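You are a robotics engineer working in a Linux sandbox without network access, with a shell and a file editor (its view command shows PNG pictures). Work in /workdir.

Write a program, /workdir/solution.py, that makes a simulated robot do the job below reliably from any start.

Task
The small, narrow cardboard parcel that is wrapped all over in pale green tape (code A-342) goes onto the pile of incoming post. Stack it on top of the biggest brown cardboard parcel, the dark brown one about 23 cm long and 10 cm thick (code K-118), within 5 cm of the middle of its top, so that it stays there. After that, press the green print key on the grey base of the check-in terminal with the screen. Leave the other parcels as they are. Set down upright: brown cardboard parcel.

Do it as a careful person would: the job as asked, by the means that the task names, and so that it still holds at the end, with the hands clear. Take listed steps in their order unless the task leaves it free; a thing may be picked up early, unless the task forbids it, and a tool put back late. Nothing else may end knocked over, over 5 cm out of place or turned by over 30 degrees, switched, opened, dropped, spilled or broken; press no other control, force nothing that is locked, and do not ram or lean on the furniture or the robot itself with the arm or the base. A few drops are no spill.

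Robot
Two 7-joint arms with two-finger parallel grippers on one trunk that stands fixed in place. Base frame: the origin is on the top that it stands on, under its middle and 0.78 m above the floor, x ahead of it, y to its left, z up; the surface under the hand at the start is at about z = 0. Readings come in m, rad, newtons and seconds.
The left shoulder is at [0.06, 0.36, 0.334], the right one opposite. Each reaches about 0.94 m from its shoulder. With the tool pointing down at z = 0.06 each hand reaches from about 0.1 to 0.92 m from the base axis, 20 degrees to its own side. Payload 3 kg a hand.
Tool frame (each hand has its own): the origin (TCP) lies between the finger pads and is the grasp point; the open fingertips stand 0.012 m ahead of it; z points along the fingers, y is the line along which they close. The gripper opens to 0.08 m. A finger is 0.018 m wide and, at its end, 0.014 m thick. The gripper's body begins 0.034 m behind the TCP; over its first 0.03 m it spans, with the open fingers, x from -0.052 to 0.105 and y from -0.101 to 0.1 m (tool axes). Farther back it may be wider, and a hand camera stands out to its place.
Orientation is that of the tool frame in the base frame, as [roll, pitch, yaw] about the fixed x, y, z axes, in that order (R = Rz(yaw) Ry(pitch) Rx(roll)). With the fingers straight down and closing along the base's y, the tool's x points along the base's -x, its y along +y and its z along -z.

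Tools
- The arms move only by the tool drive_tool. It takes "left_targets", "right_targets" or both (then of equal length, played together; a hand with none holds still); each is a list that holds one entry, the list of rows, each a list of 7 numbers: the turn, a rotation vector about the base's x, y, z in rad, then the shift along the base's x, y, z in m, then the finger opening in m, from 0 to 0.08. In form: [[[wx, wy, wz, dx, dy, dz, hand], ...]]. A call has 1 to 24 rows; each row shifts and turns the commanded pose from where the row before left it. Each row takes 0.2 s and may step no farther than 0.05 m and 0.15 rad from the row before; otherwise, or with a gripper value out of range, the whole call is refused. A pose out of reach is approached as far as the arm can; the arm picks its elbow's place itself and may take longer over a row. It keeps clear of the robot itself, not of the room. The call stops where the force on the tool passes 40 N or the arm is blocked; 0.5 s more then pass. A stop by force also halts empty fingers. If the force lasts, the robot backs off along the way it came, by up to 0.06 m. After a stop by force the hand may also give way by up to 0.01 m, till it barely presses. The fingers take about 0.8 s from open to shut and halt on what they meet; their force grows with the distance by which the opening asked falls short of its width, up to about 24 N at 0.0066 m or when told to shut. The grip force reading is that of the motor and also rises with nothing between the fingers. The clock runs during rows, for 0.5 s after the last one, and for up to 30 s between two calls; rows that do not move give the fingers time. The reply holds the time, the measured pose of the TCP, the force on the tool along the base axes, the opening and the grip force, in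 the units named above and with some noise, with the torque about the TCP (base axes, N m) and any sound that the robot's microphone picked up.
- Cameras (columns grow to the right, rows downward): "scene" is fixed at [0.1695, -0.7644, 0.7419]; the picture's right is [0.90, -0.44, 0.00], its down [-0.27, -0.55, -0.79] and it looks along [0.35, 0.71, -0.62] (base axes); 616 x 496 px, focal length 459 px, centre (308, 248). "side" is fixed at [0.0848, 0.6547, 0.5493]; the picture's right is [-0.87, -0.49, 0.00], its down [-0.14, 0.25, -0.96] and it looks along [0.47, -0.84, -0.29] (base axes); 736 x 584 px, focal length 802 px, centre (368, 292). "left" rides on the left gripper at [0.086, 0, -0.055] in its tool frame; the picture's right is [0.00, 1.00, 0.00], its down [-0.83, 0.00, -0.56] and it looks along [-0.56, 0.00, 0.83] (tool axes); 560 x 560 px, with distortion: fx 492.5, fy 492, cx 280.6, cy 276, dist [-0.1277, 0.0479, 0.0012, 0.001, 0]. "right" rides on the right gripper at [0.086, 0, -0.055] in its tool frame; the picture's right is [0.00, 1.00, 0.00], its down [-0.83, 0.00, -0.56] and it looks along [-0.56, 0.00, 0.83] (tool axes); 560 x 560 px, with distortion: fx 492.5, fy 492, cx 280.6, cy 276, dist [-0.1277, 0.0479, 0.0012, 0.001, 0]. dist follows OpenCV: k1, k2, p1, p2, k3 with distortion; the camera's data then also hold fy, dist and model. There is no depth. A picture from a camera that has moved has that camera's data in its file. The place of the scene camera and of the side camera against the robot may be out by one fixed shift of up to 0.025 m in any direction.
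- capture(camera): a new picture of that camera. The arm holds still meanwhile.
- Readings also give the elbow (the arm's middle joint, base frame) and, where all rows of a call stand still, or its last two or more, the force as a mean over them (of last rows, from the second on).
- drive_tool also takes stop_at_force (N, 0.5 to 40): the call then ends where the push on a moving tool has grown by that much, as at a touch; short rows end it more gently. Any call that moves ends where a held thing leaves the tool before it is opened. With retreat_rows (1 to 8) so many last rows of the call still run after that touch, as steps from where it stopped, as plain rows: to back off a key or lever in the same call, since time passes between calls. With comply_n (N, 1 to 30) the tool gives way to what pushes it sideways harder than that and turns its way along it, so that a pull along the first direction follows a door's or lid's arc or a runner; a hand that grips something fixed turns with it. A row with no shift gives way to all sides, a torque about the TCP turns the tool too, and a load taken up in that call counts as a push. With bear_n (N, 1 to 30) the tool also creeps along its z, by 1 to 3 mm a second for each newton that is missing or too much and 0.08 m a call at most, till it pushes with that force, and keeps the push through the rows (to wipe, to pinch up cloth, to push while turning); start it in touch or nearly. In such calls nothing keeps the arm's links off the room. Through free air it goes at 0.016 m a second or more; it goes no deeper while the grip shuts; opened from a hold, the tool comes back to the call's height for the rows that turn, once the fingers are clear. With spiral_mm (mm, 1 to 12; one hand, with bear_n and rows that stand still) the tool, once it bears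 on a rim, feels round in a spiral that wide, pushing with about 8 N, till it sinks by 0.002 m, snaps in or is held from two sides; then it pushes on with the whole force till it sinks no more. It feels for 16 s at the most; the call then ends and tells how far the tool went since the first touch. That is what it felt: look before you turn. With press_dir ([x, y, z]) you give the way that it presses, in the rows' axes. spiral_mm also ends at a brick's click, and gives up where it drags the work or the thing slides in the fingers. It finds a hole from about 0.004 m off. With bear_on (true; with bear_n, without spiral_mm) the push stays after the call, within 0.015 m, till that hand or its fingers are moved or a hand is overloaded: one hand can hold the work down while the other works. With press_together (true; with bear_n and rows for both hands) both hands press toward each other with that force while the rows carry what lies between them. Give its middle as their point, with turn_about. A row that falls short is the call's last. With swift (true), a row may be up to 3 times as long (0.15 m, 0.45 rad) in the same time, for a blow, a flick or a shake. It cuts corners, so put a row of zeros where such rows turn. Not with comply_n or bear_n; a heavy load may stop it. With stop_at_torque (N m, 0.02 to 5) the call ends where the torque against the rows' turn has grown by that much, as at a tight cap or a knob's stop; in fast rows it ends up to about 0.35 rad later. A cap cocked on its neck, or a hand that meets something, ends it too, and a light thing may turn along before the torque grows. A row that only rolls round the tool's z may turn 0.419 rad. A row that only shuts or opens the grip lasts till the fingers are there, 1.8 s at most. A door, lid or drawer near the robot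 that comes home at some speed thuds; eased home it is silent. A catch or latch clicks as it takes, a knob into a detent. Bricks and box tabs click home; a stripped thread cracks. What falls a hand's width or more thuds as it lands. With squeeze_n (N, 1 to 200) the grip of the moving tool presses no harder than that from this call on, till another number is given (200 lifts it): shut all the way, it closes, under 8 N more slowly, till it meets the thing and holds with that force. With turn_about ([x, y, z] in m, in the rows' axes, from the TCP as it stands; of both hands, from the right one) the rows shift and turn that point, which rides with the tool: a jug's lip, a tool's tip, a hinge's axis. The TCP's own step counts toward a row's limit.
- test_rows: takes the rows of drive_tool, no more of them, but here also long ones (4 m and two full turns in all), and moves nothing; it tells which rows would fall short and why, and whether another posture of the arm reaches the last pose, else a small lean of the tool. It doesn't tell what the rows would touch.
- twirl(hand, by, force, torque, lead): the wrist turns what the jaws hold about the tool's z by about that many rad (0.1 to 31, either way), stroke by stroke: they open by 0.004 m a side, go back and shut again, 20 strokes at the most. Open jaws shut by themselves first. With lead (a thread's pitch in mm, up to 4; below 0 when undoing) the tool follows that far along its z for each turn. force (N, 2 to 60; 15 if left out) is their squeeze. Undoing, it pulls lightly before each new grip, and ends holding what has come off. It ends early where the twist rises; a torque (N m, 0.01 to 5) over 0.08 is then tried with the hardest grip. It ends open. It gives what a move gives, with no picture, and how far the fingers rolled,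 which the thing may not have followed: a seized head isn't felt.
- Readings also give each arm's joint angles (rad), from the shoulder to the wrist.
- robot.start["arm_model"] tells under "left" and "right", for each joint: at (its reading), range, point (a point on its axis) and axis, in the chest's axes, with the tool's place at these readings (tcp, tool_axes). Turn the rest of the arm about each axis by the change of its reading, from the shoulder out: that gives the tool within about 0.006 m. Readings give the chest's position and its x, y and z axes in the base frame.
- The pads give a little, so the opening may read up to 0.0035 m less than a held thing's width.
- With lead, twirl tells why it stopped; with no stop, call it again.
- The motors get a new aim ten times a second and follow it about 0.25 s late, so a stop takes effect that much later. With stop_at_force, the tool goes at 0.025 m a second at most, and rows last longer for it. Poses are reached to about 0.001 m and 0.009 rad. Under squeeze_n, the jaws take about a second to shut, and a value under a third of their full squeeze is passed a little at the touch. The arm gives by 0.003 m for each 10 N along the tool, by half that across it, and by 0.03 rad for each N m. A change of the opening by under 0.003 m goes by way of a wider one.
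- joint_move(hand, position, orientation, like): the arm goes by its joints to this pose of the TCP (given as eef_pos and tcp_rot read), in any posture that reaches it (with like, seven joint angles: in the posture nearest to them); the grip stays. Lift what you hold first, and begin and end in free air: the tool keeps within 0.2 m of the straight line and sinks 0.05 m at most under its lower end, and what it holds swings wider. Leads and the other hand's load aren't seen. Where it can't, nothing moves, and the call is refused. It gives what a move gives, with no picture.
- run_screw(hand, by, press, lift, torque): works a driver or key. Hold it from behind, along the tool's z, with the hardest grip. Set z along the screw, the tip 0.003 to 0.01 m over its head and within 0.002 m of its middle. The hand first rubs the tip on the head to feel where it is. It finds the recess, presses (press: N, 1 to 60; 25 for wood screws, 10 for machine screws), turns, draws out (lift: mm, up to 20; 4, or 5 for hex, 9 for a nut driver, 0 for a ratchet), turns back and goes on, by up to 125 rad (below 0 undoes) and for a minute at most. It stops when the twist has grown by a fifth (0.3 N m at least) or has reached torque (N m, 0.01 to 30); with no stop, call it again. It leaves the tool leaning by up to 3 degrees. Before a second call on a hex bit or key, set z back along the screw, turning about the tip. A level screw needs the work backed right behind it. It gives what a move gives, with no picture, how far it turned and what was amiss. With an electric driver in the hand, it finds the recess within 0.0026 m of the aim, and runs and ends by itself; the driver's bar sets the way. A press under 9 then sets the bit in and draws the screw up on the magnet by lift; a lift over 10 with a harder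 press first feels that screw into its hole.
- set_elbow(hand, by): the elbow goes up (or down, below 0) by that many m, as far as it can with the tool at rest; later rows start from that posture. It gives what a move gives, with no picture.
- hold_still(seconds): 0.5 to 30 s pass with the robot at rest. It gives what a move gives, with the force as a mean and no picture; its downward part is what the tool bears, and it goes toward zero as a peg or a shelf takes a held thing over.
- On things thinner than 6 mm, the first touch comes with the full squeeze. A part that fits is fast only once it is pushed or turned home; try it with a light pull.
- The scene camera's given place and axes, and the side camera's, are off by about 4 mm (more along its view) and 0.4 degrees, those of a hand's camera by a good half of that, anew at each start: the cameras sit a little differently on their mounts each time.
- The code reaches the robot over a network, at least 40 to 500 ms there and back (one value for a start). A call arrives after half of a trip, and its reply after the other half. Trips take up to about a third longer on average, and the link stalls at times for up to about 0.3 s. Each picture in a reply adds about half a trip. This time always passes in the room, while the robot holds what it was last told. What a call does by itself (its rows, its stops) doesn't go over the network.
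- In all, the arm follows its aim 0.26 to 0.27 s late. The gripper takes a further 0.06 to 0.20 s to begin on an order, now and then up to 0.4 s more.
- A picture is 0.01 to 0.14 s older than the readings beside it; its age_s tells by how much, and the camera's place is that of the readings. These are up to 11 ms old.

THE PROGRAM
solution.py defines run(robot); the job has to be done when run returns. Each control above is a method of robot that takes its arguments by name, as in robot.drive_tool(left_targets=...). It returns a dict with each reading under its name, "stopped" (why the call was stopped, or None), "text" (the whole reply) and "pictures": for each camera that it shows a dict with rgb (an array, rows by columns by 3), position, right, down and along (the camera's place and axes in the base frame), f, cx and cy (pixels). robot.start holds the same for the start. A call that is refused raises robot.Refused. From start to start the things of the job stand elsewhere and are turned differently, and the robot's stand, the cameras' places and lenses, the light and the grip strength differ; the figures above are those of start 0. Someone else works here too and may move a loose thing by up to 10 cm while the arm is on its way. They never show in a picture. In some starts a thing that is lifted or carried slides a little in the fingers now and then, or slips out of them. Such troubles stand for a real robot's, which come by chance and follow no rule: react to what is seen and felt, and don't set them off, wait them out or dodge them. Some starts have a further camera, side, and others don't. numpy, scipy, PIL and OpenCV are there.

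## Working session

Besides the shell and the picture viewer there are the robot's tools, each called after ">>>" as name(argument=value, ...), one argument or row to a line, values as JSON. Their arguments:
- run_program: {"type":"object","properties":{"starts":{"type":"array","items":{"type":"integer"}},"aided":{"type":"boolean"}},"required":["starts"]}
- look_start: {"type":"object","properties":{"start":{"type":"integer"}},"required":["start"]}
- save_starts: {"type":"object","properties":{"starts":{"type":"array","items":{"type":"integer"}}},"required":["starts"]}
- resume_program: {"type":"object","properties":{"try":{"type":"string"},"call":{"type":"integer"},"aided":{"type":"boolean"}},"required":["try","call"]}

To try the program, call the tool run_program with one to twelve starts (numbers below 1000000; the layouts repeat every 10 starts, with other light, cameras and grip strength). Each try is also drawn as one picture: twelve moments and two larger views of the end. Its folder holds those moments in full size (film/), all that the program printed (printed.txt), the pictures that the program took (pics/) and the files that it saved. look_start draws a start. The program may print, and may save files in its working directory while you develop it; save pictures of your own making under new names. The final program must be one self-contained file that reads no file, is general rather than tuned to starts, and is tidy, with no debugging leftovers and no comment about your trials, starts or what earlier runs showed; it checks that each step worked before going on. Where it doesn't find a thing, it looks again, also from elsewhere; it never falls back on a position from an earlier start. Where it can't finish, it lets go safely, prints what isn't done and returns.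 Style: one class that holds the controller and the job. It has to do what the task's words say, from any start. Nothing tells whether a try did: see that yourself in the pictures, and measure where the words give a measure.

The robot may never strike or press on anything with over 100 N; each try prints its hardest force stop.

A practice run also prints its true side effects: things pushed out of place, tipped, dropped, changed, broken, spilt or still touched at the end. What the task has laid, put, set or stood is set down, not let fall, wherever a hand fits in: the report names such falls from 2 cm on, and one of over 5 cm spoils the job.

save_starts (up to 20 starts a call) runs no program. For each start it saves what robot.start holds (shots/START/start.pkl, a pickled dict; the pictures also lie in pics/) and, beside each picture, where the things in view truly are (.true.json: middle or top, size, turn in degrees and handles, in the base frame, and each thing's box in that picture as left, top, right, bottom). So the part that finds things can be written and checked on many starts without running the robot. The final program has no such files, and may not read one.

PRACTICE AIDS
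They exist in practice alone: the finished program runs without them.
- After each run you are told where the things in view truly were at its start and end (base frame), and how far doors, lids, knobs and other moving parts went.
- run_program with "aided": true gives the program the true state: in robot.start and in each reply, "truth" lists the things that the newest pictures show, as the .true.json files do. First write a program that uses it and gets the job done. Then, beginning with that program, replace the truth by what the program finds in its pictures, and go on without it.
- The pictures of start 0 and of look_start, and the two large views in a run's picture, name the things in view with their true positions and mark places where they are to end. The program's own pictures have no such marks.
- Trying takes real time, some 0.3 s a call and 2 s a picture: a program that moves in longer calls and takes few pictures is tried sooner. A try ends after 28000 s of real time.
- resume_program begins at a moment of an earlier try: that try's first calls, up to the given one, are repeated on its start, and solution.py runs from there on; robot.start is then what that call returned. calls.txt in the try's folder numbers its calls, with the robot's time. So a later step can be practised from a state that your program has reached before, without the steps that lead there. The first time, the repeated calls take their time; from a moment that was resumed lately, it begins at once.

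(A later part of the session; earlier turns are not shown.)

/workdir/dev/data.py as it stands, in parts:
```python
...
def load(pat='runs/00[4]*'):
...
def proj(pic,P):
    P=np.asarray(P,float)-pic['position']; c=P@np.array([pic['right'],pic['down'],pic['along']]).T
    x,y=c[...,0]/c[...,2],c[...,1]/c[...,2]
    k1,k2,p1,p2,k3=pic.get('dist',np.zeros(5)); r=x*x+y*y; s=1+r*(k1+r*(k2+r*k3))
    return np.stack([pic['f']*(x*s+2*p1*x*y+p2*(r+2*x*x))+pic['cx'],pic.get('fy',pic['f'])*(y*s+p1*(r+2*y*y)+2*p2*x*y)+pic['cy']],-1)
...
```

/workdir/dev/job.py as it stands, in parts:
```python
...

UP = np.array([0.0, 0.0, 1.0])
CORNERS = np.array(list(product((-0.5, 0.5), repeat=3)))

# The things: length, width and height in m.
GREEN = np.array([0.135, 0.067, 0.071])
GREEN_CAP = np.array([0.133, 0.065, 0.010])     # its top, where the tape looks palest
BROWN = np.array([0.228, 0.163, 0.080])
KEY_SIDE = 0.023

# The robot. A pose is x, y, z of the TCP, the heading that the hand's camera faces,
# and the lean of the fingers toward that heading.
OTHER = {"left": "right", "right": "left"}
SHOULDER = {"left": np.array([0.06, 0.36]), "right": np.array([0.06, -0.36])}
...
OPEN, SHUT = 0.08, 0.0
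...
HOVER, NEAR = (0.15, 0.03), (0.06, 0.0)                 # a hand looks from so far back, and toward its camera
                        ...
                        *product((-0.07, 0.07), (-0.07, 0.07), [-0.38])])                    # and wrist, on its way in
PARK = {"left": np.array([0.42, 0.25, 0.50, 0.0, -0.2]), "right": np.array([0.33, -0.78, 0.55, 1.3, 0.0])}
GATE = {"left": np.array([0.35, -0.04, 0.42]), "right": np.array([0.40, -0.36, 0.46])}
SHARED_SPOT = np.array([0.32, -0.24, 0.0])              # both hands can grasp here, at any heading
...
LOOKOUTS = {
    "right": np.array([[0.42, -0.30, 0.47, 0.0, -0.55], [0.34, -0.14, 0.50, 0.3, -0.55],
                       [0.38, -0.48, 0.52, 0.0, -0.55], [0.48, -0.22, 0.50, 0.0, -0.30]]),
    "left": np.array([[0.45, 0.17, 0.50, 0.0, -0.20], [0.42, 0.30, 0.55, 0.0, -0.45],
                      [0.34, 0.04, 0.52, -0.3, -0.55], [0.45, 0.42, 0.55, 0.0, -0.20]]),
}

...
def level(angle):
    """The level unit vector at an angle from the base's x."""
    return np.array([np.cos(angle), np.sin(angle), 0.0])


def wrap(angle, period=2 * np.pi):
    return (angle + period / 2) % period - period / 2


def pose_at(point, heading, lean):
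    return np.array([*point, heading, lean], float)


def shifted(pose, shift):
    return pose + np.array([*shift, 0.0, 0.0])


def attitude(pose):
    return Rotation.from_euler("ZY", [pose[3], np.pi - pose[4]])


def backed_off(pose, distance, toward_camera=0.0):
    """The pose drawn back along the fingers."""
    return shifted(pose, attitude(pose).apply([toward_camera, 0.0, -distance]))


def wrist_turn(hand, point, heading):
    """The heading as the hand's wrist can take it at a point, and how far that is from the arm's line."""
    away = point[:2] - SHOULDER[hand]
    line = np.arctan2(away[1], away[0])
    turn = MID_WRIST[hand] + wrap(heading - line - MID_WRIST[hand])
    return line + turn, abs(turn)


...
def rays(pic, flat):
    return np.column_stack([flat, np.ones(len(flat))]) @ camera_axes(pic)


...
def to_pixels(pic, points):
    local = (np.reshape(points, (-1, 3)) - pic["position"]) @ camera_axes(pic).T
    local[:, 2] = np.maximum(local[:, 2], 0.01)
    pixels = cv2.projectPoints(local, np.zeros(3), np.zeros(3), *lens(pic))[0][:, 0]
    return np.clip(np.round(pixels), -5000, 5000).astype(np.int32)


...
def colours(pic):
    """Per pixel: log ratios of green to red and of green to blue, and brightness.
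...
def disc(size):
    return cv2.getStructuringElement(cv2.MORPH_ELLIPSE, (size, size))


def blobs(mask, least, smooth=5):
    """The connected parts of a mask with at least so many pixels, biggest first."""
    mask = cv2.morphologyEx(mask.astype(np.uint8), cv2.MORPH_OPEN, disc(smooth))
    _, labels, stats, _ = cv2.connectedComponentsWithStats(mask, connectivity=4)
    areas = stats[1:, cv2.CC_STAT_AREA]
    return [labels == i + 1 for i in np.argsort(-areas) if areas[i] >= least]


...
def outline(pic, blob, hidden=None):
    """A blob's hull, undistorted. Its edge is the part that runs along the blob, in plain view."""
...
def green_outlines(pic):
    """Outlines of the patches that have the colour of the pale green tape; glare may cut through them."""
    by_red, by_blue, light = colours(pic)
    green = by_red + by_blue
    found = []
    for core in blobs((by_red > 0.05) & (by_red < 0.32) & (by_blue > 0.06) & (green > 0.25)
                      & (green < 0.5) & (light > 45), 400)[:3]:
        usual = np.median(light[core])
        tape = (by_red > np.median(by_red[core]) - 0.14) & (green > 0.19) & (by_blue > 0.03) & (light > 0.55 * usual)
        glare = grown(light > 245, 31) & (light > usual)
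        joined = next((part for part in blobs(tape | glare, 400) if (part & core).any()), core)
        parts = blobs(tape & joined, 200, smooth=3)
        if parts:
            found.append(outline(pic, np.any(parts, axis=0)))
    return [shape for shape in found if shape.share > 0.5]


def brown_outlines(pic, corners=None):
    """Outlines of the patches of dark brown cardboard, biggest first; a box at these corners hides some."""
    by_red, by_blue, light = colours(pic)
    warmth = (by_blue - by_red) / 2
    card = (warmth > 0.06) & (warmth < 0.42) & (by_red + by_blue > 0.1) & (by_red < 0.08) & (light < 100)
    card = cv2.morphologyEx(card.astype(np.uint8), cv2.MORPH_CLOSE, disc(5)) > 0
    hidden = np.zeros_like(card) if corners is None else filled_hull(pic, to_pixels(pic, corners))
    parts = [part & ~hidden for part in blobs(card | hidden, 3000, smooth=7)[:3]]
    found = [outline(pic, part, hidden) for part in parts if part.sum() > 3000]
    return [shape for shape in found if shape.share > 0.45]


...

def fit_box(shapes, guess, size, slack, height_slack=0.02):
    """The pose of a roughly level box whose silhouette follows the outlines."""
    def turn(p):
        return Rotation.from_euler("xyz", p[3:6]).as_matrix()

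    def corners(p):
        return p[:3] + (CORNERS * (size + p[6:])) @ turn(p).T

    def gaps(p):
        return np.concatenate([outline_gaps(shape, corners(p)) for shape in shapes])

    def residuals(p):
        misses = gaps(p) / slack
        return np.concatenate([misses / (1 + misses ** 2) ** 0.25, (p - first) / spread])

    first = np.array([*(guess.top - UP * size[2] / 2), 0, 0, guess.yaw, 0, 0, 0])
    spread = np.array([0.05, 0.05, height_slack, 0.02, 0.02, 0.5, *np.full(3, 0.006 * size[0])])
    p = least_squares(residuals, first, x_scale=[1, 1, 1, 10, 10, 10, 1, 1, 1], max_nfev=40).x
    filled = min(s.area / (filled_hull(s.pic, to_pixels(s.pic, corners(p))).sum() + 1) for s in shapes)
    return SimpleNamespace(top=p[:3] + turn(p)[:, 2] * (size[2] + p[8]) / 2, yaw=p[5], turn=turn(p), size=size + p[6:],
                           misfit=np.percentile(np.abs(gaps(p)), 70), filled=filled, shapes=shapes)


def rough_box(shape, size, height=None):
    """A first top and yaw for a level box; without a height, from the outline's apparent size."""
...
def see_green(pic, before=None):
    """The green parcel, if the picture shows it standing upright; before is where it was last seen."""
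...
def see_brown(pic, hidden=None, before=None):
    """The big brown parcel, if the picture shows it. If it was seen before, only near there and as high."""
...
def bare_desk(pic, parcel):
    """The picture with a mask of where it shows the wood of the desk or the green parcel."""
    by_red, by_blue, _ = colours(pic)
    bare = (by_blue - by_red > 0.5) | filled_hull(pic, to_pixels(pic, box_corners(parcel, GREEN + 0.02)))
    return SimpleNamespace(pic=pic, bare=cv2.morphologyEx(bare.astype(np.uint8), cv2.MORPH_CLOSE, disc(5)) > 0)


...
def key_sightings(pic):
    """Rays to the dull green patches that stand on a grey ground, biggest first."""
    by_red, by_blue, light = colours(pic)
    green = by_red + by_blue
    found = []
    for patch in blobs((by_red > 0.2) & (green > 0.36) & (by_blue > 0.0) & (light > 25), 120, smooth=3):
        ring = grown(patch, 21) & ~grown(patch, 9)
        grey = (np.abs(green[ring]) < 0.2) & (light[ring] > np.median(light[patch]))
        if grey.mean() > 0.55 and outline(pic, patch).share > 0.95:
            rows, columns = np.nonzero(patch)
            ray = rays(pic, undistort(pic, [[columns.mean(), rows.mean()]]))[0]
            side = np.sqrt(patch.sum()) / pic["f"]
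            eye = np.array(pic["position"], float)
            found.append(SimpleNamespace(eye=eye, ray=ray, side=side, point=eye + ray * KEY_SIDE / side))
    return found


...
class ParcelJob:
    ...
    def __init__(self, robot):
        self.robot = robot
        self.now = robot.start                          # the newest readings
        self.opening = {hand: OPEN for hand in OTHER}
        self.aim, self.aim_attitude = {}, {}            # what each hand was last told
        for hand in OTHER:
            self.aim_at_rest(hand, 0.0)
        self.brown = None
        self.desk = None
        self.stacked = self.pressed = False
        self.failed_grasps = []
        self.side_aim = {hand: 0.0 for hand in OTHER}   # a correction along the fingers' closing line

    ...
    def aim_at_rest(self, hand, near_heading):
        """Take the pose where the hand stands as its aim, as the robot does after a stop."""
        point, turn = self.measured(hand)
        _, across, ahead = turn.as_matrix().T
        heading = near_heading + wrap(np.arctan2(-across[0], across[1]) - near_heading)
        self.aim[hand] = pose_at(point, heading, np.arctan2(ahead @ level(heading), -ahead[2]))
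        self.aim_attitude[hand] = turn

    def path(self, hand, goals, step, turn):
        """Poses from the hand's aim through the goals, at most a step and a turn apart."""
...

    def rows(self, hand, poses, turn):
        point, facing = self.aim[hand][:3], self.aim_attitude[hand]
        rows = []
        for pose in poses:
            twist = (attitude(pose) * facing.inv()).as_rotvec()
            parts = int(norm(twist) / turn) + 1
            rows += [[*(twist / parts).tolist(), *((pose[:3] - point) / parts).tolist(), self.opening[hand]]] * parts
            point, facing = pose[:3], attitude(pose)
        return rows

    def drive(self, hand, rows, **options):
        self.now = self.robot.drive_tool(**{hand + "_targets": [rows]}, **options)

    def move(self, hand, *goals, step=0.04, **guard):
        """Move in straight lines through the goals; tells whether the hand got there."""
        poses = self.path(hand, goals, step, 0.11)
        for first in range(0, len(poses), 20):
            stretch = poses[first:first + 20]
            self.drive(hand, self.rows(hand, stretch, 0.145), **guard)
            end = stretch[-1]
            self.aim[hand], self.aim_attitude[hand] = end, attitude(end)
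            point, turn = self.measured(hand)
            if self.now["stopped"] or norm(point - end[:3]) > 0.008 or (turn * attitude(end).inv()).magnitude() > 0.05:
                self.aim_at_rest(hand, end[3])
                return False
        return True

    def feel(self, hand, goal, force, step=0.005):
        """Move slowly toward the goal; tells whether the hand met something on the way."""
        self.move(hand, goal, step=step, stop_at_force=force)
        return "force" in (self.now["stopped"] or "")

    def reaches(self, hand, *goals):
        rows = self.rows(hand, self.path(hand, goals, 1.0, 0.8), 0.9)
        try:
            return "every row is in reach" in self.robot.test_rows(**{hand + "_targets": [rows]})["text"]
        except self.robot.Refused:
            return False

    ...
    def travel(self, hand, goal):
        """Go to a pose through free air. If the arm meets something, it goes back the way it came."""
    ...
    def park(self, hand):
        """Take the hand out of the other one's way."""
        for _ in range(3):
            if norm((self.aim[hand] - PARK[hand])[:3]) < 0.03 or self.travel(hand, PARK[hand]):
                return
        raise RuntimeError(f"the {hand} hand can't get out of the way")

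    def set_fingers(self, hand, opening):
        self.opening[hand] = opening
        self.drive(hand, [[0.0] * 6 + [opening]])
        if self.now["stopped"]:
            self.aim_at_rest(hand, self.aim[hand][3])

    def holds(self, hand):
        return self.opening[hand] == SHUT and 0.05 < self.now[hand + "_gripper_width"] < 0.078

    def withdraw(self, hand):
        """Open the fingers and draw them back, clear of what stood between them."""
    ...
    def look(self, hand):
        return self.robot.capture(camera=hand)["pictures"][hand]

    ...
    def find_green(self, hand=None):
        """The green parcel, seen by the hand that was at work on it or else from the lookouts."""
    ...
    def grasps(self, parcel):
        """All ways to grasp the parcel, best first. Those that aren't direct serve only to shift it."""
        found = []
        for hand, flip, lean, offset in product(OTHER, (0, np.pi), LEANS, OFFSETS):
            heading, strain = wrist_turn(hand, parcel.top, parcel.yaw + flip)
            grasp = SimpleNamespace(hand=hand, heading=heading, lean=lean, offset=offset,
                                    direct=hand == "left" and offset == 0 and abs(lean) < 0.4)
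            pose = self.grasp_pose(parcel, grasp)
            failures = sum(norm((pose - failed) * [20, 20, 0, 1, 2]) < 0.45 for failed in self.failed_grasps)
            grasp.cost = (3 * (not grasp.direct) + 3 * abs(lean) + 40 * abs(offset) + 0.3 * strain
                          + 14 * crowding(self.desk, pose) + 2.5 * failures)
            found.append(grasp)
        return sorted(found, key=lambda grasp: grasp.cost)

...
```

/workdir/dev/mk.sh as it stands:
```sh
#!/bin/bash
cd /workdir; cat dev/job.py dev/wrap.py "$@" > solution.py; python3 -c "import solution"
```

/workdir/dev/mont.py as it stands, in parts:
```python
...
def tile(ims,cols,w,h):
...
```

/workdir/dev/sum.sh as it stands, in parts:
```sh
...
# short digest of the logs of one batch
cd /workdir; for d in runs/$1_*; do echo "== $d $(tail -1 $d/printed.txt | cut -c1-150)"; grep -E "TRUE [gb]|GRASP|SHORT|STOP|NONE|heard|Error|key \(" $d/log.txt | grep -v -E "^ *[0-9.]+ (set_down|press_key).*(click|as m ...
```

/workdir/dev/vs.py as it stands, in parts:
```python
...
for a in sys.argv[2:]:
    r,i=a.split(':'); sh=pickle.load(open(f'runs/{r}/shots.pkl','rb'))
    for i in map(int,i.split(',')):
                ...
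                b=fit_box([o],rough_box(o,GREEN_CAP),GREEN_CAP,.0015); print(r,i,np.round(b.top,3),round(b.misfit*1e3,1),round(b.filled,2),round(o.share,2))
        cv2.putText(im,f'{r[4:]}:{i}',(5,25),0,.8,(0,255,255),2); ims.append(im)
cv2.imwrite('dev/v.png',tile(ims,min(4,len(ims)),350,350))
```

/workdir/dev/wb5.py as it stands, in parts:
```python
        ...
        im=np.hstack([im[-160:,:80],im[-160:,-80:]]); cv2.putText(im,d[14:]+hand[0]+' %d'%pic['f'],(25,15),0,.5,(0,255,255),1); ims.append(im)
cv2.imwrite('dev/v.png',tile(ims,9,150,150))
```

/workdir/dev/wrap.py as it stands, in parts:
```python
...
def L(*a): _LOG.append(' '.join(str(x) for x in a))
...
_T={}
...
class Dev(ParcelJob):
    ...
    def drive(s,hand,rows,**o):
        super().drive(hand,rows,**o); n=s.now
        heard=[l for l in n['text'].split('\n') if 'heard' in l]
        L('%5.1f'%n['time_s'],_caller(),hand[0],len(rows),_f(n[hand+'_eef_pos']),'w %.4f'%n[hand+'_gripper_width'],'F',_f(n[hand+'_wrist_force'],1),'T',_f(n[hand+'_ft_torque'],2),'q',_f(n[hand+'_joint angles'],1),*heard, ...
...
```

```bash
cd /workdir && python3 - <<'EOF'
p='dev/job.py'; s=open(p).read()
def rep(a,b):
    global s
    assert s.count(a)==1,(s.count(a),a)
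    s=s.replace(a,b)
rep('''    for core in blobs((by_red > 0.05) & (by_red < 0.32) & (by_blue > 0.06) & (green > 0.25)
                      & (green < 0.5) & (light > 45), 400)[:3]:
''','''    for core in blobs((by_red > -0.04) & (by_red < 0.2) & (green > 0.22) & (green < 0.44) & (light > 45), 400)[:3]:
''')
rep('''(green > 0.19) & (by_blue > 0.03) & (light > 0.55 * usual)''','''(green > 0.15) & (by_blue > 0.09) & (light > 0.55 * usual)''')
rep('''(warmth > 0.06) & (warmth < 0.42) & (by_red + by_blue > 0.1) & (by_red < 0.08) & (light < 100)''','''(warmth > 0.13) & (warmth < 0.48) & (by_red + by_blue > 0.06) & (by_red < -0.02) & (light < 100)''')
rep('''(by_blue - by_red > 0.5)''','''(by_blue - by_red > 0.66)''')
rep('''(by_red > 0.2) & (green > 0.36) & (by_blue > 0.0) & (light > 25)''','''(by_red > 0.15) & (green > 0.32) & (by_blue > 0.06) & (light > 25)''')
open(p,'w').write(s)
EOF
cat > dev/reg.py <<'EOF'
# offline regression over the saved hand pictures: reg.py module 'pattern' ...
import sys,importlib; sys.path.insert(0,'dev')
from data import *; from multiprocessing import Pool
J=importlib.import_module(sys.argv[1]); from job import *
def inview(pic,t,size,m=0):
    rot=Rotation.from_euler('z',np.radians(t.get('yaw',0)+90)).as_matrix()
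    u=proj(pic,np.array(t['centre'])+((CORNERS*size)@rot.T)[1::2]); return u.min()>m and u.max()<560-m
def err(b,t,h):
    a=np.radians(t.get('yaw',0)+90); d=b.top-t['centre']-UP*h
    return [1e3*d@level(a),1e3*d@level(a+np.pi/2),1e3*d[2],np.degrees(wrap(b.yaw-a,np.pi)),b.misfit*1e3]
def one(d):
    out=[]
    for s in load(d):
        pic=s['pic']; name='%s:%d %s'%(s['run'],s['i'],s['tag']); g,b,k=s['g'],s['b'],s['k']
        if s['tag'] not in('watch_brown','find_key'):
            x=J.see_green(pic); x=x if x is not None and getattr(x,'upright',True) else None
            if g and g.get('tilt',0)<10:
                if x is not None: out.append(('g',name,err(x,g,.0355)))
                elif inview(pic,g,GREEN): out.append(('gmiss',name,0))
            elif x is not None: out.append(('gfalse',name,0))
        if s['tag']=='view_pile' or s['i']==0:
            if b and (not g or g['centre'][2]<.1):
                x=J.see_brown(pic); out.append(('b',name,err(x,b,.042)) if x else ('bmiss',name,0))
        if s['tag']=='find_key' and k:
            ks=J.key_sightings(pic); out.append(('k',name,[len(ks),1e3*norm(ks[0].point-k['centre'])]) if ks else ('kmiss',name,0))
    return out
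ds=[d for p in sys.argv[2:] for d in sorted(glob.glob(p))]
res=sum(Pool(8).map(one,ds),[])
for kind in 'gbk':
    v=np.array([r[2] for r in res if r[0]==kind]); print(kind,len(v),'median',np.median(v,0).round(1),'p95',np.percentile(abs(v),95,axis=0).round(1),'max',abs(v).max(0).round(1))
print('g worst',[(r[1],np.round(r[2],1).tolist()) for r in res if r[0]=='g' and (abs(r[2][1])>5 or abs(r[2][3])>3)][:8])
for kind in('gmiss','gfalse','bmiss','kmiss'): print(kind,[r[1] for r in res if r[0]==kind])
EOF
nproc; time python3 dev/reg.py job 'runs/01[0-6]_*'; python3 dev/reg.py job_v2 'runs/01[0-6]_*' | cut -c1-600
```

```text
2
g 421 median [-2.9 -1.6 -0.3  0.6  0.9] p95 [12.8  6.7 10.8  1.3  1.1] max [25.9 20.7 19.8  5.2  1.8]
b 87 median [-5.4 -3.6  7.5  0.2  0.9] p95 [ 8.2  6.4 12.2  0.7  1.1] max [ 9.8  6.9 14.6  1.   1.1]
k 75 median [1.  6.9] p95 [ 1.  10.6] max [ 1.  14.4]
g worst [('010_start0:23 view_pile', [-7.7, -5.8, 2.8, 1.3, 0.9]), ('010_start7:20 view_pile', [-9.0, -5.6, 12.4, 1.2, 0.9]), ('013_start1:18 view_pile', [-0.4, -15.4, 10.7, -3.2, 1.5]), ('013_start1:19 view_pile', [9.6, -20.7, 19.8, -5.2, 1.6]), ('013_start9:18 view_pile', [0.2, -11.3, 4.2, -2.0, 1.8]), ('013_start9:19 view_pile', [6.4, -12.1, 8.6, -3.5, 1.3]), ('015_start10:22 view_pile', [-12.0, -5.3, 7.1, 0.6, 1.0]), ('015_start11:18 view_pile', [-5.8, -5.5, 7.3, 1.0, 0.9])]
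gmiss []
gfalse []
bmiss ['014_start4:0 look_around', '014_start6:0 look_around']
kmiss []
g 411 median [-3.  -1.6 -0.3  0.6  0.9] p95 [13.5  7.2 11.7  1.6  1.2] max [26.  24.  20.4  4.9  2.1]
b 87 median [-4.9 -3.5  7.5  0.2  0.9] p95 [ 8.3  6.3 12.6  0.7  1.1] max [10.2  7.2 15.8  1.   2. ]
k 75 median [1.  7.1] p95 [ 1.  13.2] max [ 1.  24.3]
g worst [('010_start0:23 view_pile', [-7.5, -5.7, 2.5, 1.3, 0.8]), ('010_start1:29 view_pile', [-7.6, -5.3, 7.9, 0.8, 1.1]), ('010_start2:8 view_pile', [-11.5, -5.2, 10.8, 1.8, 1.0]), ('013_start1:18 view_pile', [-0.3, -16.8, 11.7, -3.2, 2.0]), ('013_start1:19 view_pile', [9.6, -21.9, 20.4, -4.9, 1.4]), ('013_start9:18 view_pile', [0.3, -19.2, 8.8, -1.7, 1.6]), ('013_start9:19 view_pile', [8.5, -24.0, 17.3, -3.9, 1.3]), ('015_start10:15 view_pile', [-15.1, -8.2, 12.8, 1.9, 1.4])]
gmiss ['016_start50:7 close_in', '016_start50:8 find_green', '016_start50:10 close_in', '016_start50:11 find_green', '016_start50:15 find_green', '016_start50:22 view_pile', '016_start50:27 find_green', '016_start50:32 look_around']
gfalse []
bmiss ['014_start4:0 look_around', '014_start6:0 look_around']
kmiss []
real	1m1.832s
user	1m43.055s
sys	0m11.404s
```

```bash
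cd /workdir && python3 - <<'EOF'
p='dev/job.py'; s=open(p).read()
def rep(a,b):
    global s
    assert s.count(a)==1,(s.count(a),a)
    s=s.replace(a,b)
rep('''UP = np.array([0.0, 0.0, 1.0])
''','''UP = np.array([0.0, 0.0, 1.0])
FINGERS_DOWN = Rotation.from_euler("y", np.pi)
''')
rep('''# The robot. A pose is x, y, z of the TCP, the heading that the hand's camera faces,
# and the lean of the fingers toward that heading.
''','''# The robot. A pose is x, y, z of the TCP, the heading that the hand's camera faces,
# the lean of the fingers toward that heading, and their bank toward its left.
''')
rep('''PARK = {"left": np.array([0.42, 0.25, 0.50, 0.0, -0.2]), "right": np.array([0.33, -0.78, 0.55, 1.3, 0.0])}
''','''PARK = {"left": np.array([0.42, 0.25, 0.50, 0.0, -0.2, 0.0]), "right": np.array([0.33, -0.78, 0.55, 1.3, 0.0, 0.0])}
''')
rep('''    "right": np.array([[0.42, -0.30, 0.47, 0.0, -0.55], [0.34, -0.14, 0.50, 0.3, -0.55],
                       [0.38, -0.48, 0.52, 0.0, -0.55], [0.48, -0.22, 0.50, 0.0, -0.30]]),
    "left": np.array([[0.45, 0.17, 0.50, 0.0, -0.20], [0.42, 0.30, 0.55, 0.0, -0.45],
                      [0.34, 0.04, 0.52, -0.3, -0.55], [0.45, 0.42, 0.55, 0.0, -0.20]]),
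''','''    "right": np.array([[0.42, -0.30, 0.47, 0.0, -0.55, 0.0], [0.34, -0.14, 0.50, 0.3, -0.55, 0.0],
                       [0.38, -0.48, 0.52, 0.0, -0.55, 0.0], [0.48, -0.22, 0.50, 0.0, -0.30, 0.0]]),
    "left": np.array([[0.45, 0.17, 0.50, 0.0, -0.20, 0.0], [0.42, 0.30, 0.55, 0.0, -0.45, 0.0],
                      [0.34, 0.04, 0.52, -0.3, -0.55, 0.0], [0.45, 0.42, 0.55, 0.0, -0.20, 0.0]]),
''')
rep('''def pose_at(point, heading, lean):
    return np.array([*point, heading, lean], float)
''','''def pose_at(point, heading, lean, bank=0.0):
    return np.array([*point, heading, lean, bank], float)
''')
rep('''np.array([*shift, 0.0, 0.0])''','''np.array([*shift, 0.0, 0.0, 0.0])''')
rep('''    return Rotation.from_euler("ZY", [pose[3], np.pi - pose[4]])
''','''    return Rotation.from_euler("ZYX", pose[3:] * [1, -1, 1]) * FINGERS_DOWN


def pose_of(point, turn, near_heading):
    """The pose of a tool with this attitude."""
    heading, pitch, bank = (turn * FINGERS_DOWN.inv()).as_euler("ZYX")
    return pose_at(point, near_heading + wrap(heading - near_heading), -pitch, bank)
''')
rep('''        _, across, ahead = turn.as_matrix().T
        heading = near_heading + wrap(np.arctan2(-across[0], across[1]) - near_heading)
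        self.aim[hand] = pose_at(point, heading, np.arctan2(ahead @ level(heading), -ahead[2]))
        self.aim_attitude[hand] = turn
''','''        self.aim[hand] = pose_of(point, turn, near_heading)
''')
rep('''        self.aim, self.aim_attitude = {}, {}            # what each hand was last told
''','''        self.aim = {}                                   # the pose that each hand was last told
''')
a=s.index('    def rows(self, hand, poses, turn):'); b=s.index('    def drive(self')
s=s[:a]+'''    def rows(self, hand, poses):
        return [[*(attitude(pose) * attitude(last).inv()).as_rotvec().tolist(), *(pose - last)[:3].tolist(),
                 self.opening[hand]] for last, pose in zip([self.aim[hand], *poses], poses)]

'''+s[b:]
rep('''self.rows(hand, stretch, 0.145)''','''self.rows(hand, stretch)''')
rep('''            end = stretch[-1]
            self.aim[hand], self.aim_attitude[hand] = end, attitude(end)
''','''            self.aim[hand] = end = stretch[-1]
''')
rep('''self.rows(hand, self.path(hand, goals, 1.0, 0.8), 0.9)''','''self.rows(hand, self.path(hand, goals, 1.0, 0.8))''')
rep('''[20, 20, 0, 1, 2]''','''[20, 20, 0, 1, 2, 0]''')
open(p,'w').write(s)
EOF
cat > dev/roll.py <<'EOF'

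# experiment: roll the parcel four times, using its true pose
def true_parcel(s):
    t=_T['g']; c=np.array(t['centre']); f=t['foot_top_z']; L('  TRUTH',t)
    return c,f,t
class Dev2(Dev):
    def axis(s):
        return s.known_yaw
    def work(s):
        s.brown=None
        parcel=s.find_green(); yaw=parcel.yaw
        for n in range(4):
            c,f,t=true_parcel(s)
            s.park('right')
            heading,_=wrist_turn('left',c,yaw if n==0 else -2.76)
            top=np.array([*c[:2],f[1]])
            if n:
                # refine the heading from the silhouette
                pass
            pose=pose_at(top-0.012*UP,heading,0.0)
            s.travel('left',backed_off(pose,*HOVER)); s.look('left')
            s.travel('left',backed_off(pose,*NEAR)); s.look('left')
            s.feel('left',pose,5.0); s.set_fingers('left',SHUT)
            if not s.holds('left'): s.withdraw('left'); return
            here=s.aim['left']; spot=np.array([0.33,-0.29,0.0])
            s.move('left',shifted(here,0.02*UP),step=0.01)
            s.move('left',pose_at(spot+(here[2]+0.02)*UP,-2.76,0.0),pose_at(spot+(here[2]+0.025)*UP,-2.76,0.0,0.9),step=0.02)
            s.feel('left',shifted(s.aim['left'],-0.04*UP),4.0,step=0.003)
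            s.withdraw('left'); s.look('left')
            s.park('left'); s.travel('right',LOOKOUTS['right'][0]); s.look('right'); s.travel('right',LOOKOUTS['right'][1]); s.look('right')
Dev=Dev2
EOF
sed -i 's/super().drive/ParcelJob.drive/; s/ParcelJob.drive(hand/ParcelJob.drive(s,hand/' dev/wrap.py; dev/mk.sh dev/roll.py
```

```text
(no output)
```

>>> run_program(
  starts=[6],
  aided=true,
)

```text
start 6: the program ran to its end; ended at 175 s after 90 calls; force stops 0; side effects: none; picture: runs/017_start6/film.png
truly, at the start (base frame, m): cardboard parcel middle [0.324, -0.219, 0.036], turned 9.0 degrees; cardboard parcel middle [0.607, 0.227, 0.196], turned -105.0 degrees; print key middle [0.532, -0.145, 0.049], slid to -0.0 (shut 0.0, open 0.003); large padded mailer middle [0.584, 0.254, 0.122], turned -95.0 degrees; padded mailer middle [0.609, 0.222, 0.118], turned -95.0 degrees; dark mailing bag middle [0.52, 0.306, 0.087], turned -74.0 degrees; parcel terminal plug middle [0.77, -0.38, 0.16], turned -90.0 degrees; mode dial middle [0.548, -0.262, 0.054], turned to -40.0 degrees (shut -40.0, open 40.0)
truly, at the end (base frame, m): cardboard parcel middle [0.324, -0.276, 0.036], turned 111.0 degrees; cardboard parcel middle [0.607, 0.227, 0.196], turned -105.0 degrees; print key middle [0.532, -0.145, 0.049], slid to -0.0 (shut 0.0, open 0.003); large padded mailer middle [0.584, 0.254, 0.122], turned -95.0 degrees; padded mailer middle [0.609, 0.222, 0.118], turned -95.0 degrees; dark mailing bag middle [0.52, 0.306, 0.087], turned -74.0 degrees
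truly, parts that move: print key slides from 0 (shut) to 3 (open) mm: -0 at the start, -0 to -0 on the way, -0 at the end; mode dial turns from -40 (shut) to 40 (open) degrees: -40 at the start, -40 to -40 on the way, -40 at the end; undo key slides from 0 (shut) to 3 (open) mm: -0 at the start, -0 to -0 on the way, -0 at the end; terminal power switch turns from -12 (shut) to 12 (open) degrees: 12 at the start, 12 to 12 on the way, 12 at the end; feed key slides from 0 (shut) to 3 (open) mm: -0 at the start, -0 to -0 on the way, -0 at the end; printer lid turns from 0 (shut) to 105 (open) degrees: -0 at the start, -0 to -0 on the way, -0 at the end
Done: the green parcel stands on the brown one and the print key was pressed.
```

```bash
cd /workdir && grep -v -E "park|look_around| r [0-9]+ \(" runs/017_start6/log.txt | sed -E 's/ T \([^)]*\)//; s/stopped in row//; s/: the force on the tool.*/ force/' | cut -c1-170 | sed -n 1,62p; cat > dev/vw.py <<'EOF'
# white-balanced view: vw.py cols size run:idx,...
import sys; sys.path.insert(0,'dev')
from data import *; from job import *
ims=[]
for a in sys.argv[3:]:
    r,i=a.split(':'); sh=pickle.load(open(f'runs/{r}/shots.pkl','rb'))
    for i in map(int,i.split(',')):
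        br,bb,l=colours(sh[i][2]); im=np.clip(np.dstack([l/np.exp(bb),l,l/np.exp(br)])*1.5,0,255).astype(np.uint8)
        cv2.putText(im,f'{r[4:]}:{i}',(5,25),0,.8,(0,255,255),2); ims.append(im)
cv2.imwrite('dev/v.png',tile(ims,int(sys.argv[1]),int(sys.argv[2]),int(sys.argv[2])))
EOF
python3 dev/vw.py 5 280 017_start6:$(seq -s, 3 17)
```

```text
  TRUE g [0.324, -0.219, 0.036] 9.0 0
  TRUE b [0.607, 0.227, 0.196] -105.0 3
  TRUE k [0.532, -0.145, 0.049] 0 0
  see_green (0.324 -0.225 0.071) 99 misfit 1.0 fill 0.99 ERR along -5.5 lat 0.8 z -0.4 yaw 0.3
  TRUTH {'name': 'cardboard parcel', 'centre': [0.324, -0.219, 0.036], 'size': [0.067, 0.135, 0.071], 'yaw': 9.0, 'tilt': 0, 'foot_top_z': [0.0, 0.071]}
 11.6 work l 20 (0.354 -0.027 0.424) w 0.0800 F (0.4 -0.3 0.1) q (0.7 -0.2 0.2 2.1 0.0 1.3 -1.3) 
 12.4 work l 1 (0.350 -0.041 0.421) w 0.0800 F (0.1 -0.6 -0.3) q (0.7 -0.2 0.2 2.1 0.0 1.3 -1.4) 
 17.1 work l 20 (0.330 -0.239 0.221) w 0.0800 F (0.2 0.0 0.4) q (0.8 0.5 0.4 1.7 -0.2 1.0 -3.2) 
 18.0 work l 1 (0.329 -0.250 0.211) w 0.0800 F (0.8 -0.5 0.2) q (0.8 0.5 0.4 1.7 -0.2 1.0 -3.3) 
  look l work #1
 19.4 work l 3 (0.324 -0.218 0.121) w 0.0800 F (0.3 0.0 0.4) q (0.8 0.6 0.4 1.9 -0.3 0.7 -3.2) 
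  look l work #2
 22.8 work l 13 (0.325 -0.218 0.060) w 0.0800 F (-0.6 -0.3 -0.6) q (0.8 0.7 0.3 1.9 -0.3 0.6 -3.2) 
 24.6 set_fingers l 1 (0.324 -0.218 0.060) w 0.0670 F (-0.5 0.5 0.6) q (0.8 0.7 0.3 1.9 -0.3 0.6 -3.2) 
 26.0 work l 3 (0.325 -0.218 0.080) w 0.0670 F (-0.3 1.3 -1.7) q (0.8 0.7 0.3 1.9 -0.3 0.7 -3.2) 
 30.6 work l 20 (0.332 -0.289 0.082) w 0.0670 F (-0.5 -0.8 -3.1) q (1.2 0.7 -0.0 1.8 0.0 0.3 -1.6) 
 34.1 work l 6 (0.331 -0.290 0.086) w 0.0670 F (0.6 0.2 -1.1) q (0.3 1.1 0.9 1.8 -2.5 0.4 0.1) 
 36.7 work l 14 (0.332 -0.289 0.064) w 0.0669 F (0.0 0.0 -2.5) q (0.3 1.2 0.9 1.8 -2.6 0.4 0.2) STOP  10 (left hand) force
  SHORT of (0.330 -0.290 0.044 -2.760 0.000 0.900) at (0.332 -0.289 0.064 -2.765 0.002 0.899) 
 37.8 set_fingers l 1 (0.332 -0.289 0.064) w 0.0800 F (0.3 0.0 0.6) q (0.3 1.2 0.9 1.8 -2.6 0.4 0.2) 
 39.2 withdraw l 4 (0.315 -0.245 0.101) w 0.0800 F (-0.2 -0.2 -0.5) q (0.1 1.0 1.0 2.0 -2.6 0.5 0.2) 
 40.2 withdraw l 2 (0.325 -0.191 0.139) w 0.0800 F (-0.7 -0.2 -0.1) q (-0.0 0.9 1.1 2.1 -2.6 0.4 0.3) 
  look l work #3
  TRUE g [0.328, -0.277, 0.034] -69.0 90
  look r work #4
  look r work #5
  TRUTH {'name': 'cardboard parcel', 'centre': [0.328, -0.277, 0.034], 'size': [0.067, 0.135, 0.071], 'yaw': -69.0, 'tilt': 90, 'foot_top_z': [0.0, 0.067]}
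 60.0 work l 13 (0.349 -0.041 0.422) w 0.0800 F (0.5 -0.4 -0.4) q (-0.9 0.5 2.1 2.0 -0.5 1.4 -0.1) 
 63.2 work l 13 (0.355 -0.267 0.206) w 0.0800 F (-0.1 -0.9 -0.2) q (0.3 0.9 1.1 1.5 -0.9 1.2 -1.2) 
  look l work #6
 64.6 work l 3 (0.327 -0.279 0.115) w 0.0800 F (0.4 0.3 -0.4) q (0.4 1.0 1.0 1.6 -1.0 1.1 -1.1) 
  look l work #7
 68.0 work l 12 (0.327 -0.278 0.056) w 0.0800 F (0.5 0.0 0.2) q (0.5 1.1 0.9 1.5 -1.0 1.0 -1.1) 
 69.5 set_fingers l 1 (0.327 -0.278 0.057) w 0.0710 F (-0.1 0.2 -0.2) q (0.5 1.1 0.9 1.5 -1.0 1.0 -1.1) 
 70.8 work l 3 (0.327 -0.278 0.076) w 0.0710 F (0.4 -0.1 -1.6) q (0.4 1.1 1.0 1.6 -1.0 1.0 -1.1) 
 73.4 work l 10 (0.328 -0.291 0.083) w 0.0710 F (-0.5 -0.2 -2.3) q (0.3 1.0 0.9 1.8 -2.5 0.4 0.2) 
 75.7 work l 14 (0.328 -0.292 0.063) w 0.0710 F (-0.4 0.0 -1.4) q (0.3 1.1 0.9 1.8 -2.6 0.4 0.3) STOP  9 (left hand) force
  SHORT of (0.330 -0.290 0.040 -2.760 0.000 0.900) at (0.328 -0.292 0.063 -2.760 -0.002 0.901) 
 76.8 set_fingers l 1 (0.328 -0.292 0.063) w 0.0801 F (-0.9 0.0 0.2) q (0.3 1.1 0.9 1.8 -2.6 0.4 0.3) 
 78.4 withdraw l 5 (0.311 -0.246 0.102) w 0.0801 F (-0.7 0.3 1.0) q (0.2 0.9 0.9 2.0 -2.6 0.4 0.3) 
 79.4 withdraw l 2 (0.322 -0.193 0.138) w 0.0801 F (-0.1 -0.7 -0.1) q (0.0 0.8 1.0 2.1 -2.6 0.4 0.4) 
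  look l work #8
  TRUE g [0.325, -0.279, 0.036] -69.0 180
  look r work #9
  look r work #10
  TRUTH {'name': 'cardboard parcel', 'centre': [0.325, -0.279, 0.036], 'size': [0.067, 0.135, 0.071], 'yaw': -69.0, 'tilt': 180, 'foot_top_z': [0.0, 0.071]}
100.7 work l 13 (0.352 -0.040 0.420) w 0.0801 F (-0.5 -0.7 -0.5) q (0.0 -0.3 0.8 2.1 0.2 1.3 -0.6) 
104.1 work l 13 (0.353 -0.268 0.209) w 0.0801 F (0.1 0.3 0.1) q (0.5 0.8 0.9 1.6 -0.6 1.1 -1.3) 
  look l work #11
105.7 work l 3 (0.324 -0.280 0.119) w 0.0801 F (-0.4 0.5 0.3) q (0.6 0.9 0.8 1.6 -0.7 1.0 -1.2) 
  look l work #12
108.9 work l 12 (0.324 -0.279 0.059) w 0.0801 F (1.0 -0.2 -0.1) q (0.6 1.0 0.7 1.6 -0.8 0.9 -1.2) 
110.7 set_fingers l 1 (0.324 -0.279 0.059) w 0.0674 F (1.1 -0.3 0.1) q (0.6 1.0 0.7 1.6 -0.8 0.9 -1.2) 
111.9 work l 3 (0.325 -0.278 0.079) w 0.0674 F (-0.3 0.2 -2.4) q (0.6 1.0 0.8 1.6 -0.8 0.9 -1.2) 
114.6 work l 10 (0.329 -0.289 0.086) w 0.0674 F (-0.1 -0.8 -2.4) q (0.5 0.9 0.7 1.7 -2.6 0.3 0.5) 
117.0 work l 14 (0.330 -0.289 0.064) w 0.0674 F (-0.6 -0.2 -1.4) q (0.5 1.0 0.7 1.7 -2.6 0.3 0.5) STOP  9 (left hand) force
  SHORT of (0.330 -0.290 0.044 -2.760 0.000 0.900) at (0.330 -0.289 0.064 -2.758 -0.000 0.899) 
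118.2 set_fingers l 1 (0.330 -0.289 0.064) w 0.0801 F (0.1 -0.6 0.9) q (0.5 1.0 0.7 1.7 -2.6 0.3 0.5) 
119.9 withdraw l 5 (0.313 -0.246 0.103) w 0.0801 F (0.7 -0.2 0.6) q (0.4 0.8 0.8 1.9 -2.7 0.4 0.6) 
120.9 withdraw l 2 (0.322 -0.193 0.140) w 0.0801 F (0.9 0.4 0.0) q (0.2 0.6 0.9 2.1 -2.7 0.3 0.7) 
  look l work #13
  TRUE g [0.327, -0.277, 0.034] 122.0 90
```

View /workdir/dev/v.png

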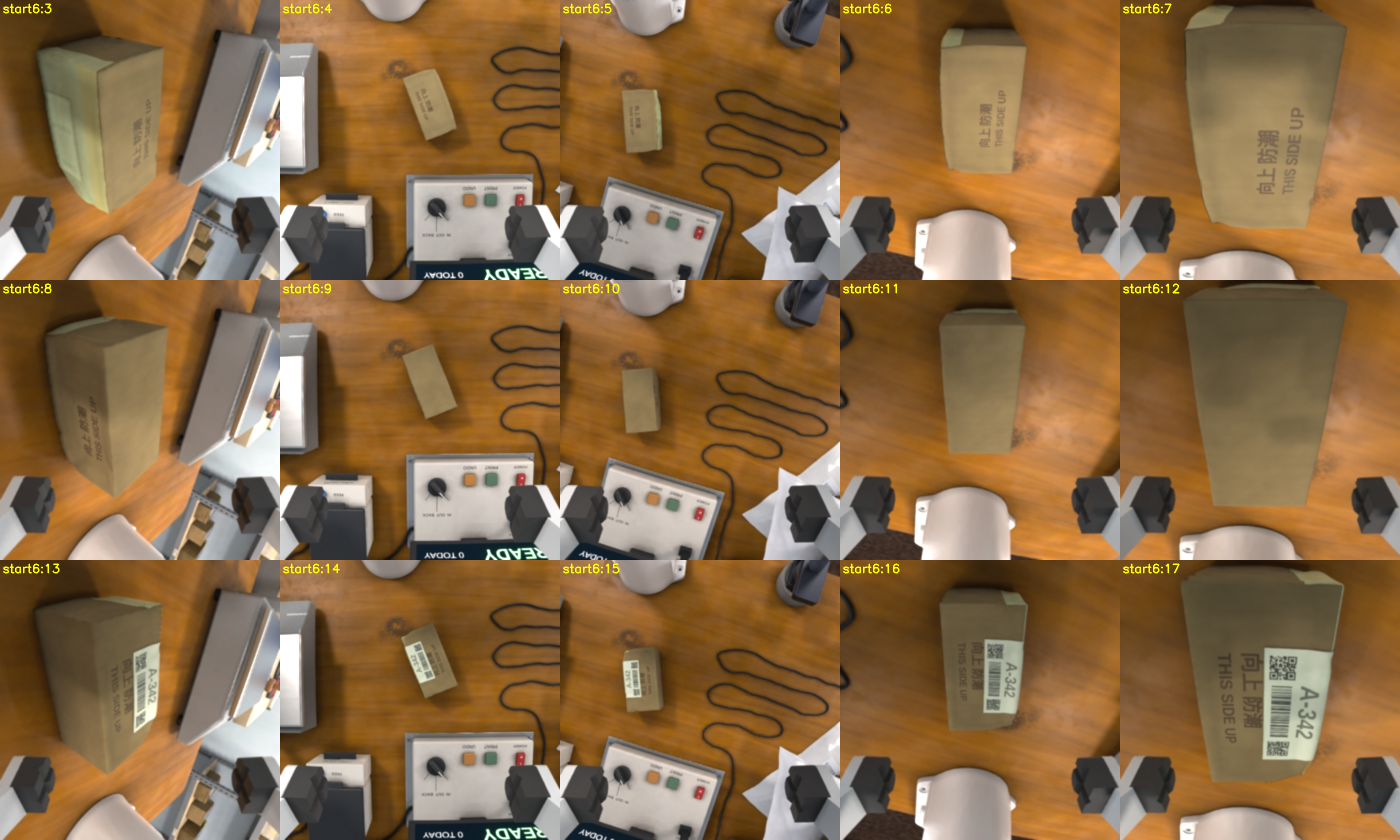

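```bash
cd /workdir && python3 - <<'EOF'
p='dev/job.py'; s=open(p).read()
def rep(a,b):
    global s
    assert s.count(a)==1,(s.count(a),a)
    s=s.replace(a,b)
rep('''BROWN = np.array''','''GREEN_ROLLED = np.array([0.134, 0.068, 0.068])  # on whichever long face it lies
BROWN = np.array''')
rep('''def brown_outlines(pic, corners=None):''','''def khaki_outlines(pic):
    """Outlines of the patches that have any colour of the green parcel, from its khaki sides to its pale top."""
    by_red, by_blue, _ = colours(pic)
    khaki = (by_red + by_blue > 0.09) & (by_blue - by_red < 0.68) & (by_red < 0.2)
    khaki = cv2.morphologyEx(khaki.astype(np.uint8), cv2.MORPH_OPEN, disc(5))
    found = [outline(pic, part) for part in blobs(cv2.morphologyEx(khaki, cv2.MORPH_CLOSE, disc(7)), 1500, 11)[:5]]
    return [shape for shape in found if shape.share > 0.6]


def brown_outlines(pic, corners=None):''')
rep('''def fit_box(shapes, guess, size, slack, height_slack=0.02):''','''def fit_box(shapes, guess, size, slack, height_slack=0.02, tilt_slack=0.02):''')
rep('''[0.05, 0.05, height_slack, 0.02, 0.02, 0.5,''','''[0.05, 0.05, height_slack, tilt_slack, tilt_slack, 0.5,''')
open(p,'w').write(s)
EOF
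cat > dev/tf.py <<'EOF'
import sys; sys.path.insert(0,'dev')
from data import *; from job import *
ims=[]
S=[s for s in load('runs/017_*') if s['i']>=1]+[s for s in load('runs/016_start20') if s['i'] in(15,16,17,22)]
for s in S:
    pic=s['pic']; im=np.clip(pic['rgb'][:,:,::-1]*1.4,0,255).astype(np.uint8).copy(); g=s['g']
    up=see_green(pic); line='%s:%d tilt %d up=%s'%(s['run'][4:],s['i'],g.get('tilt',0),None if up is None else np.round(up.top,3))
    for o in khaki_outlines(pic):
        for u in to_pixels(pic,pic['position']+rays(pic,o.edge)): cv2.circle(im,tuple(map(int,u)),3,(0,0,255),-1)
        a=fit_box([o],rough_box(o,GREEN_ROLLED,0.068),GREEN_ROLLED,.002,.002)
        b=fit_box([o],a,GREEN_ROLLED,.002,.05,.2)
        if norm(a.top[:2]-g['centre'][:2])<.08:
            for x in(a,b):
                d=x.top-x.turn[:,2]*.034-g['centre']; line+=' | al %.1f lat %.1f z %.1f yaw %.1f tilt %.0f mis %.1f fill %.2f'%(1e3*d@level(x.yaw),1e3*d@level(x.yaw+np.pi/2),1e3*d[2],np.degrees(wrap(x.yaw,np.pi)),np.degrees(np.arccos(x.turn[2,2])),x.misfit*1e3,x.filled)
        else: line+=' (other %.1f %.2f; %.1f %.2f)'%(a.misfit*1e3,a.filled,b.misfit*1e3,b.filled)
    print(line); ims.append(im)
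cv2.imwrite('dev/v.png',tile(ims,6,230,230))
EOF
python3 dev/tf.py
```

```text
start6:1 tilt 0 up=[ 0.324 -0.224  0.071] | al -1.7 lat 1.2 z -3.4 yaw -80.7 tilt 1 mis 0.8 fill 0.99 | al -1.3 lat 1.5 z -4.1 yaw -80.6 tilt 1 mis 0.9 fill 1.00
start6:2 tilt 0 up=[ 0.323 -0.223  0.07 ] | al -1.9 lat 1.3 z -3.8 yaw -80.7 tilt 0 mis 0.9 fill 1.00 | al -1.8 lat 1.4 z -4.1 yaw -80.7 tilt 0 mis 1.0 fill 1.00
start6:3 tilt 90 up=[ 0.332 -0.24   0.07 ] | al 2.5 lat -3.1 z -1.7 yaw 21.1 tilt 1 mis 0.5 fill 1.00 | al 2.3 lat -3.3 z -2.0 yaw 21.2 tilt 1 mis 0.5 fill 1.00 (other 2.1 0.92; 2.0 0.94)
start6:4 tilt 90 up=None | al -2.1 lat -3.7 z -0.8 yaw 20.9 tilt 1 mis 0.7 fill 0.99 | al -4.2 lat -3.4 z -5.5 yaw 21.0 tilt 4 mis 0.6 fill 0.99
start6:5 tilt 90 up=None | al -1.3 lat -3.0 z -1.0 yaw 20.9 tilt 1 mis 0.8 fill 0.99 | al -1.4 lat -4.2 z -6.0 yaw 20.9 tilt 2 mis 0.8 fill 1.00
start6:6 tilt 90 up=None | al 3.6 lat -1.2 z -2.9 yaw 20.8 tilt 1 mis 0.9 fill 1.00 | al 2.9 lat -1.5 z -4.1 yaw 20.8 tilt 1 mis 0.9 fill 1.01
start6:7 tilt 90 up=None | al 2.7 lat -0.8 z -3.4 yaw 20.4 tilt 1 mis 0.8 fill 1.01 | al 2.4 lat -1.3 z -3.9 yaw 20.4 tilt 2 mis 0.8 fill 1.01
start6:8 tilt 180 up=None | al 2.4 lat -5.0 z -2.2 yaw 20.7 tilt 0 mis 0.6 fill 1.00 | al 2.2 lat -5.0 z -2.1 yaw 20.8 tilt 1 mis 0.7 fill 1.00 (other 2.1 0.92; 1.7 0.93)
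start6:9 tilt 180 up=None | al -2.1 lat -4.1 z -1.8 yaw 21.0 tilt 0 mis 0.6 fill 1.00 | al -1.8 lat -4.2 z -1.3 yaw 20.9 tilt 1 mis 0.6 fill 1.01
start6:10 tilt 180 up=None | al -0.6 lat -5.2 z -2.9 yaw 20.4 tilt 2 mis 0.7 fill 0.99 | al 0.8 lat -4.7 z -0.9 yaw 21.2 tilt 5 mis 0.8 fill 0.99
start6:11 tilt 180 up=None | al 3.0 lat -1.2 z -3.8 yaw 21.3 tilt 1 mis 0.3 fill 1.00 | al 2.5 lat -1.4 z -4.5 yaw 21.3 tilt 1 mis 0.3 fill 1.00
start6:12 tilt 180 up=None | al 2.4 lat -1.0 z -3.6 yaw 21.1 tilt 0 mis 0.3 fill 1.01 | al 2.2 lat -1.1 z -3.8 yaw 21.1 tilt 1 mis 0.4 fill 1.01
start6:13 tilt 90 up=None | al 1.7 lat -4.5 z -2.6 yaw 21.2 tilt 0 mis 0.7 fill 0.99 | al 1.4 lat -5.0 z -3.1 yaw 21.1 tilt 0 mis 0.7 fill 1.00 (other 2.3 0.94; 2.2 0.93)
start6:14 tilt 90 up=None | al -1.8 lat -4.5 z -0.1 yaw 21.9 tilt 1 mis 0.7 fill 0.99 | al -0.6 lat -1.2 z 0.8 yaw 21.7 tilt 7 mis 0.8 fill 1.00
start6:15 tilt 90 up=None | al -1.0 lat -5.1 z -0.8 yaw 21.9 tilt 1 mis 0.7 fill 0.99 | al -1.5 lat -6.3 z -5.2 yaw 21.8 tilt 3 mis 0.7 fill 0.99
start6:16 tilt 90 up=[ 0.338 -0.274  0.071] | al 2.9 lat -1.1 z -4.7 yaw 21.8 tilt 1 mis 0.7 fill 0.99 | al 1.9 lat -0.4 z -6.7 yaw 21.8 tilt 2 mis 0.8 fill 1.00
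start6:17 tilt 90 up=None | al 2.1 lat -1.1 z -5.1 yaw 21.7 tilt 1 mis 0.7 fill 1.01 | al 1.8 lat -0.6 z -6.0 yaw 21.8 tilt 2 mis 0.7 fill 1.01
start6:18 tilt 0 up=[ 0.33  -0.271  0.071] | al 2.6 lat -5.8 z -2.5 yaw 21.6 tilt 0 mis 1.0 fill 1.00 | al 2.6 lat -6.3 z -2.8 yaw 21.3 tilt 1 mis 1.0 fill 1.00 (other 2.6 0.94; 2.5 0.93)
start6:19 tilt 0 up=[ 0.324 -0.28   0.071] | al -1.1 lat -3.4 z -0.8 yaw 21.7 tilt 1 mis 0.7 fill 0.99 | al -0.1 lat -3.6 z 1.5 yaw 21.6 tilt 5 mis 0.8 fill 0.99
start6:20 tilt 0 up=[ 0.325 -0.279  0.071] | al -0.6 lat -5.3 z -1.7 yaw 21.6 tilt 1 mis 1.1 fill 1.00 | al -0.8 lat -4.3 z 2.1 yaw 21.5 tilt 3 mis 1.1 fill 1.00
start20:15 tilt 90 up=None | al -0.1 lat -2.2 z 0.3 yaw 17.1 tilt 0 mis 0.9 fill 0.99 | al -8.5 lat -4.7 z 21.0 yaw 17.0 tilt 5 mis 0.7 fill 0.98
start20:16 tilt 90 up=None | al -3.1 lat 1.4 z 0.9 yaw 16.0 tilt 3 mis 1.2 fill 1.00 | al -3.3 lat -1.3 z 7.7 yaw 16.4 tilt 5 mis 1.0 fill 0.99
start20:17 tilt 90 up=None | al -2.9 lat -1.3 z -1.1 yaw 15.8 tilt 3 mis 1.0 fill 1.01 | al -3.1 lat -1.7 z 5.1 yaw 15.8 tilt 4 mis 0.9 fill 0.98
start20:22 tilt 90 up=None | al 0.1 lat -3.2 z -1.9 yaw 15.9 tilt 2 mis 1.1 fill 1.01 | al 0.7 lat -2.3 z 1.2 yaw 16.1 tilt 4 mis 1.0 fill 1.00 (other 10.4 0.61; 8.9 0.60)
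```

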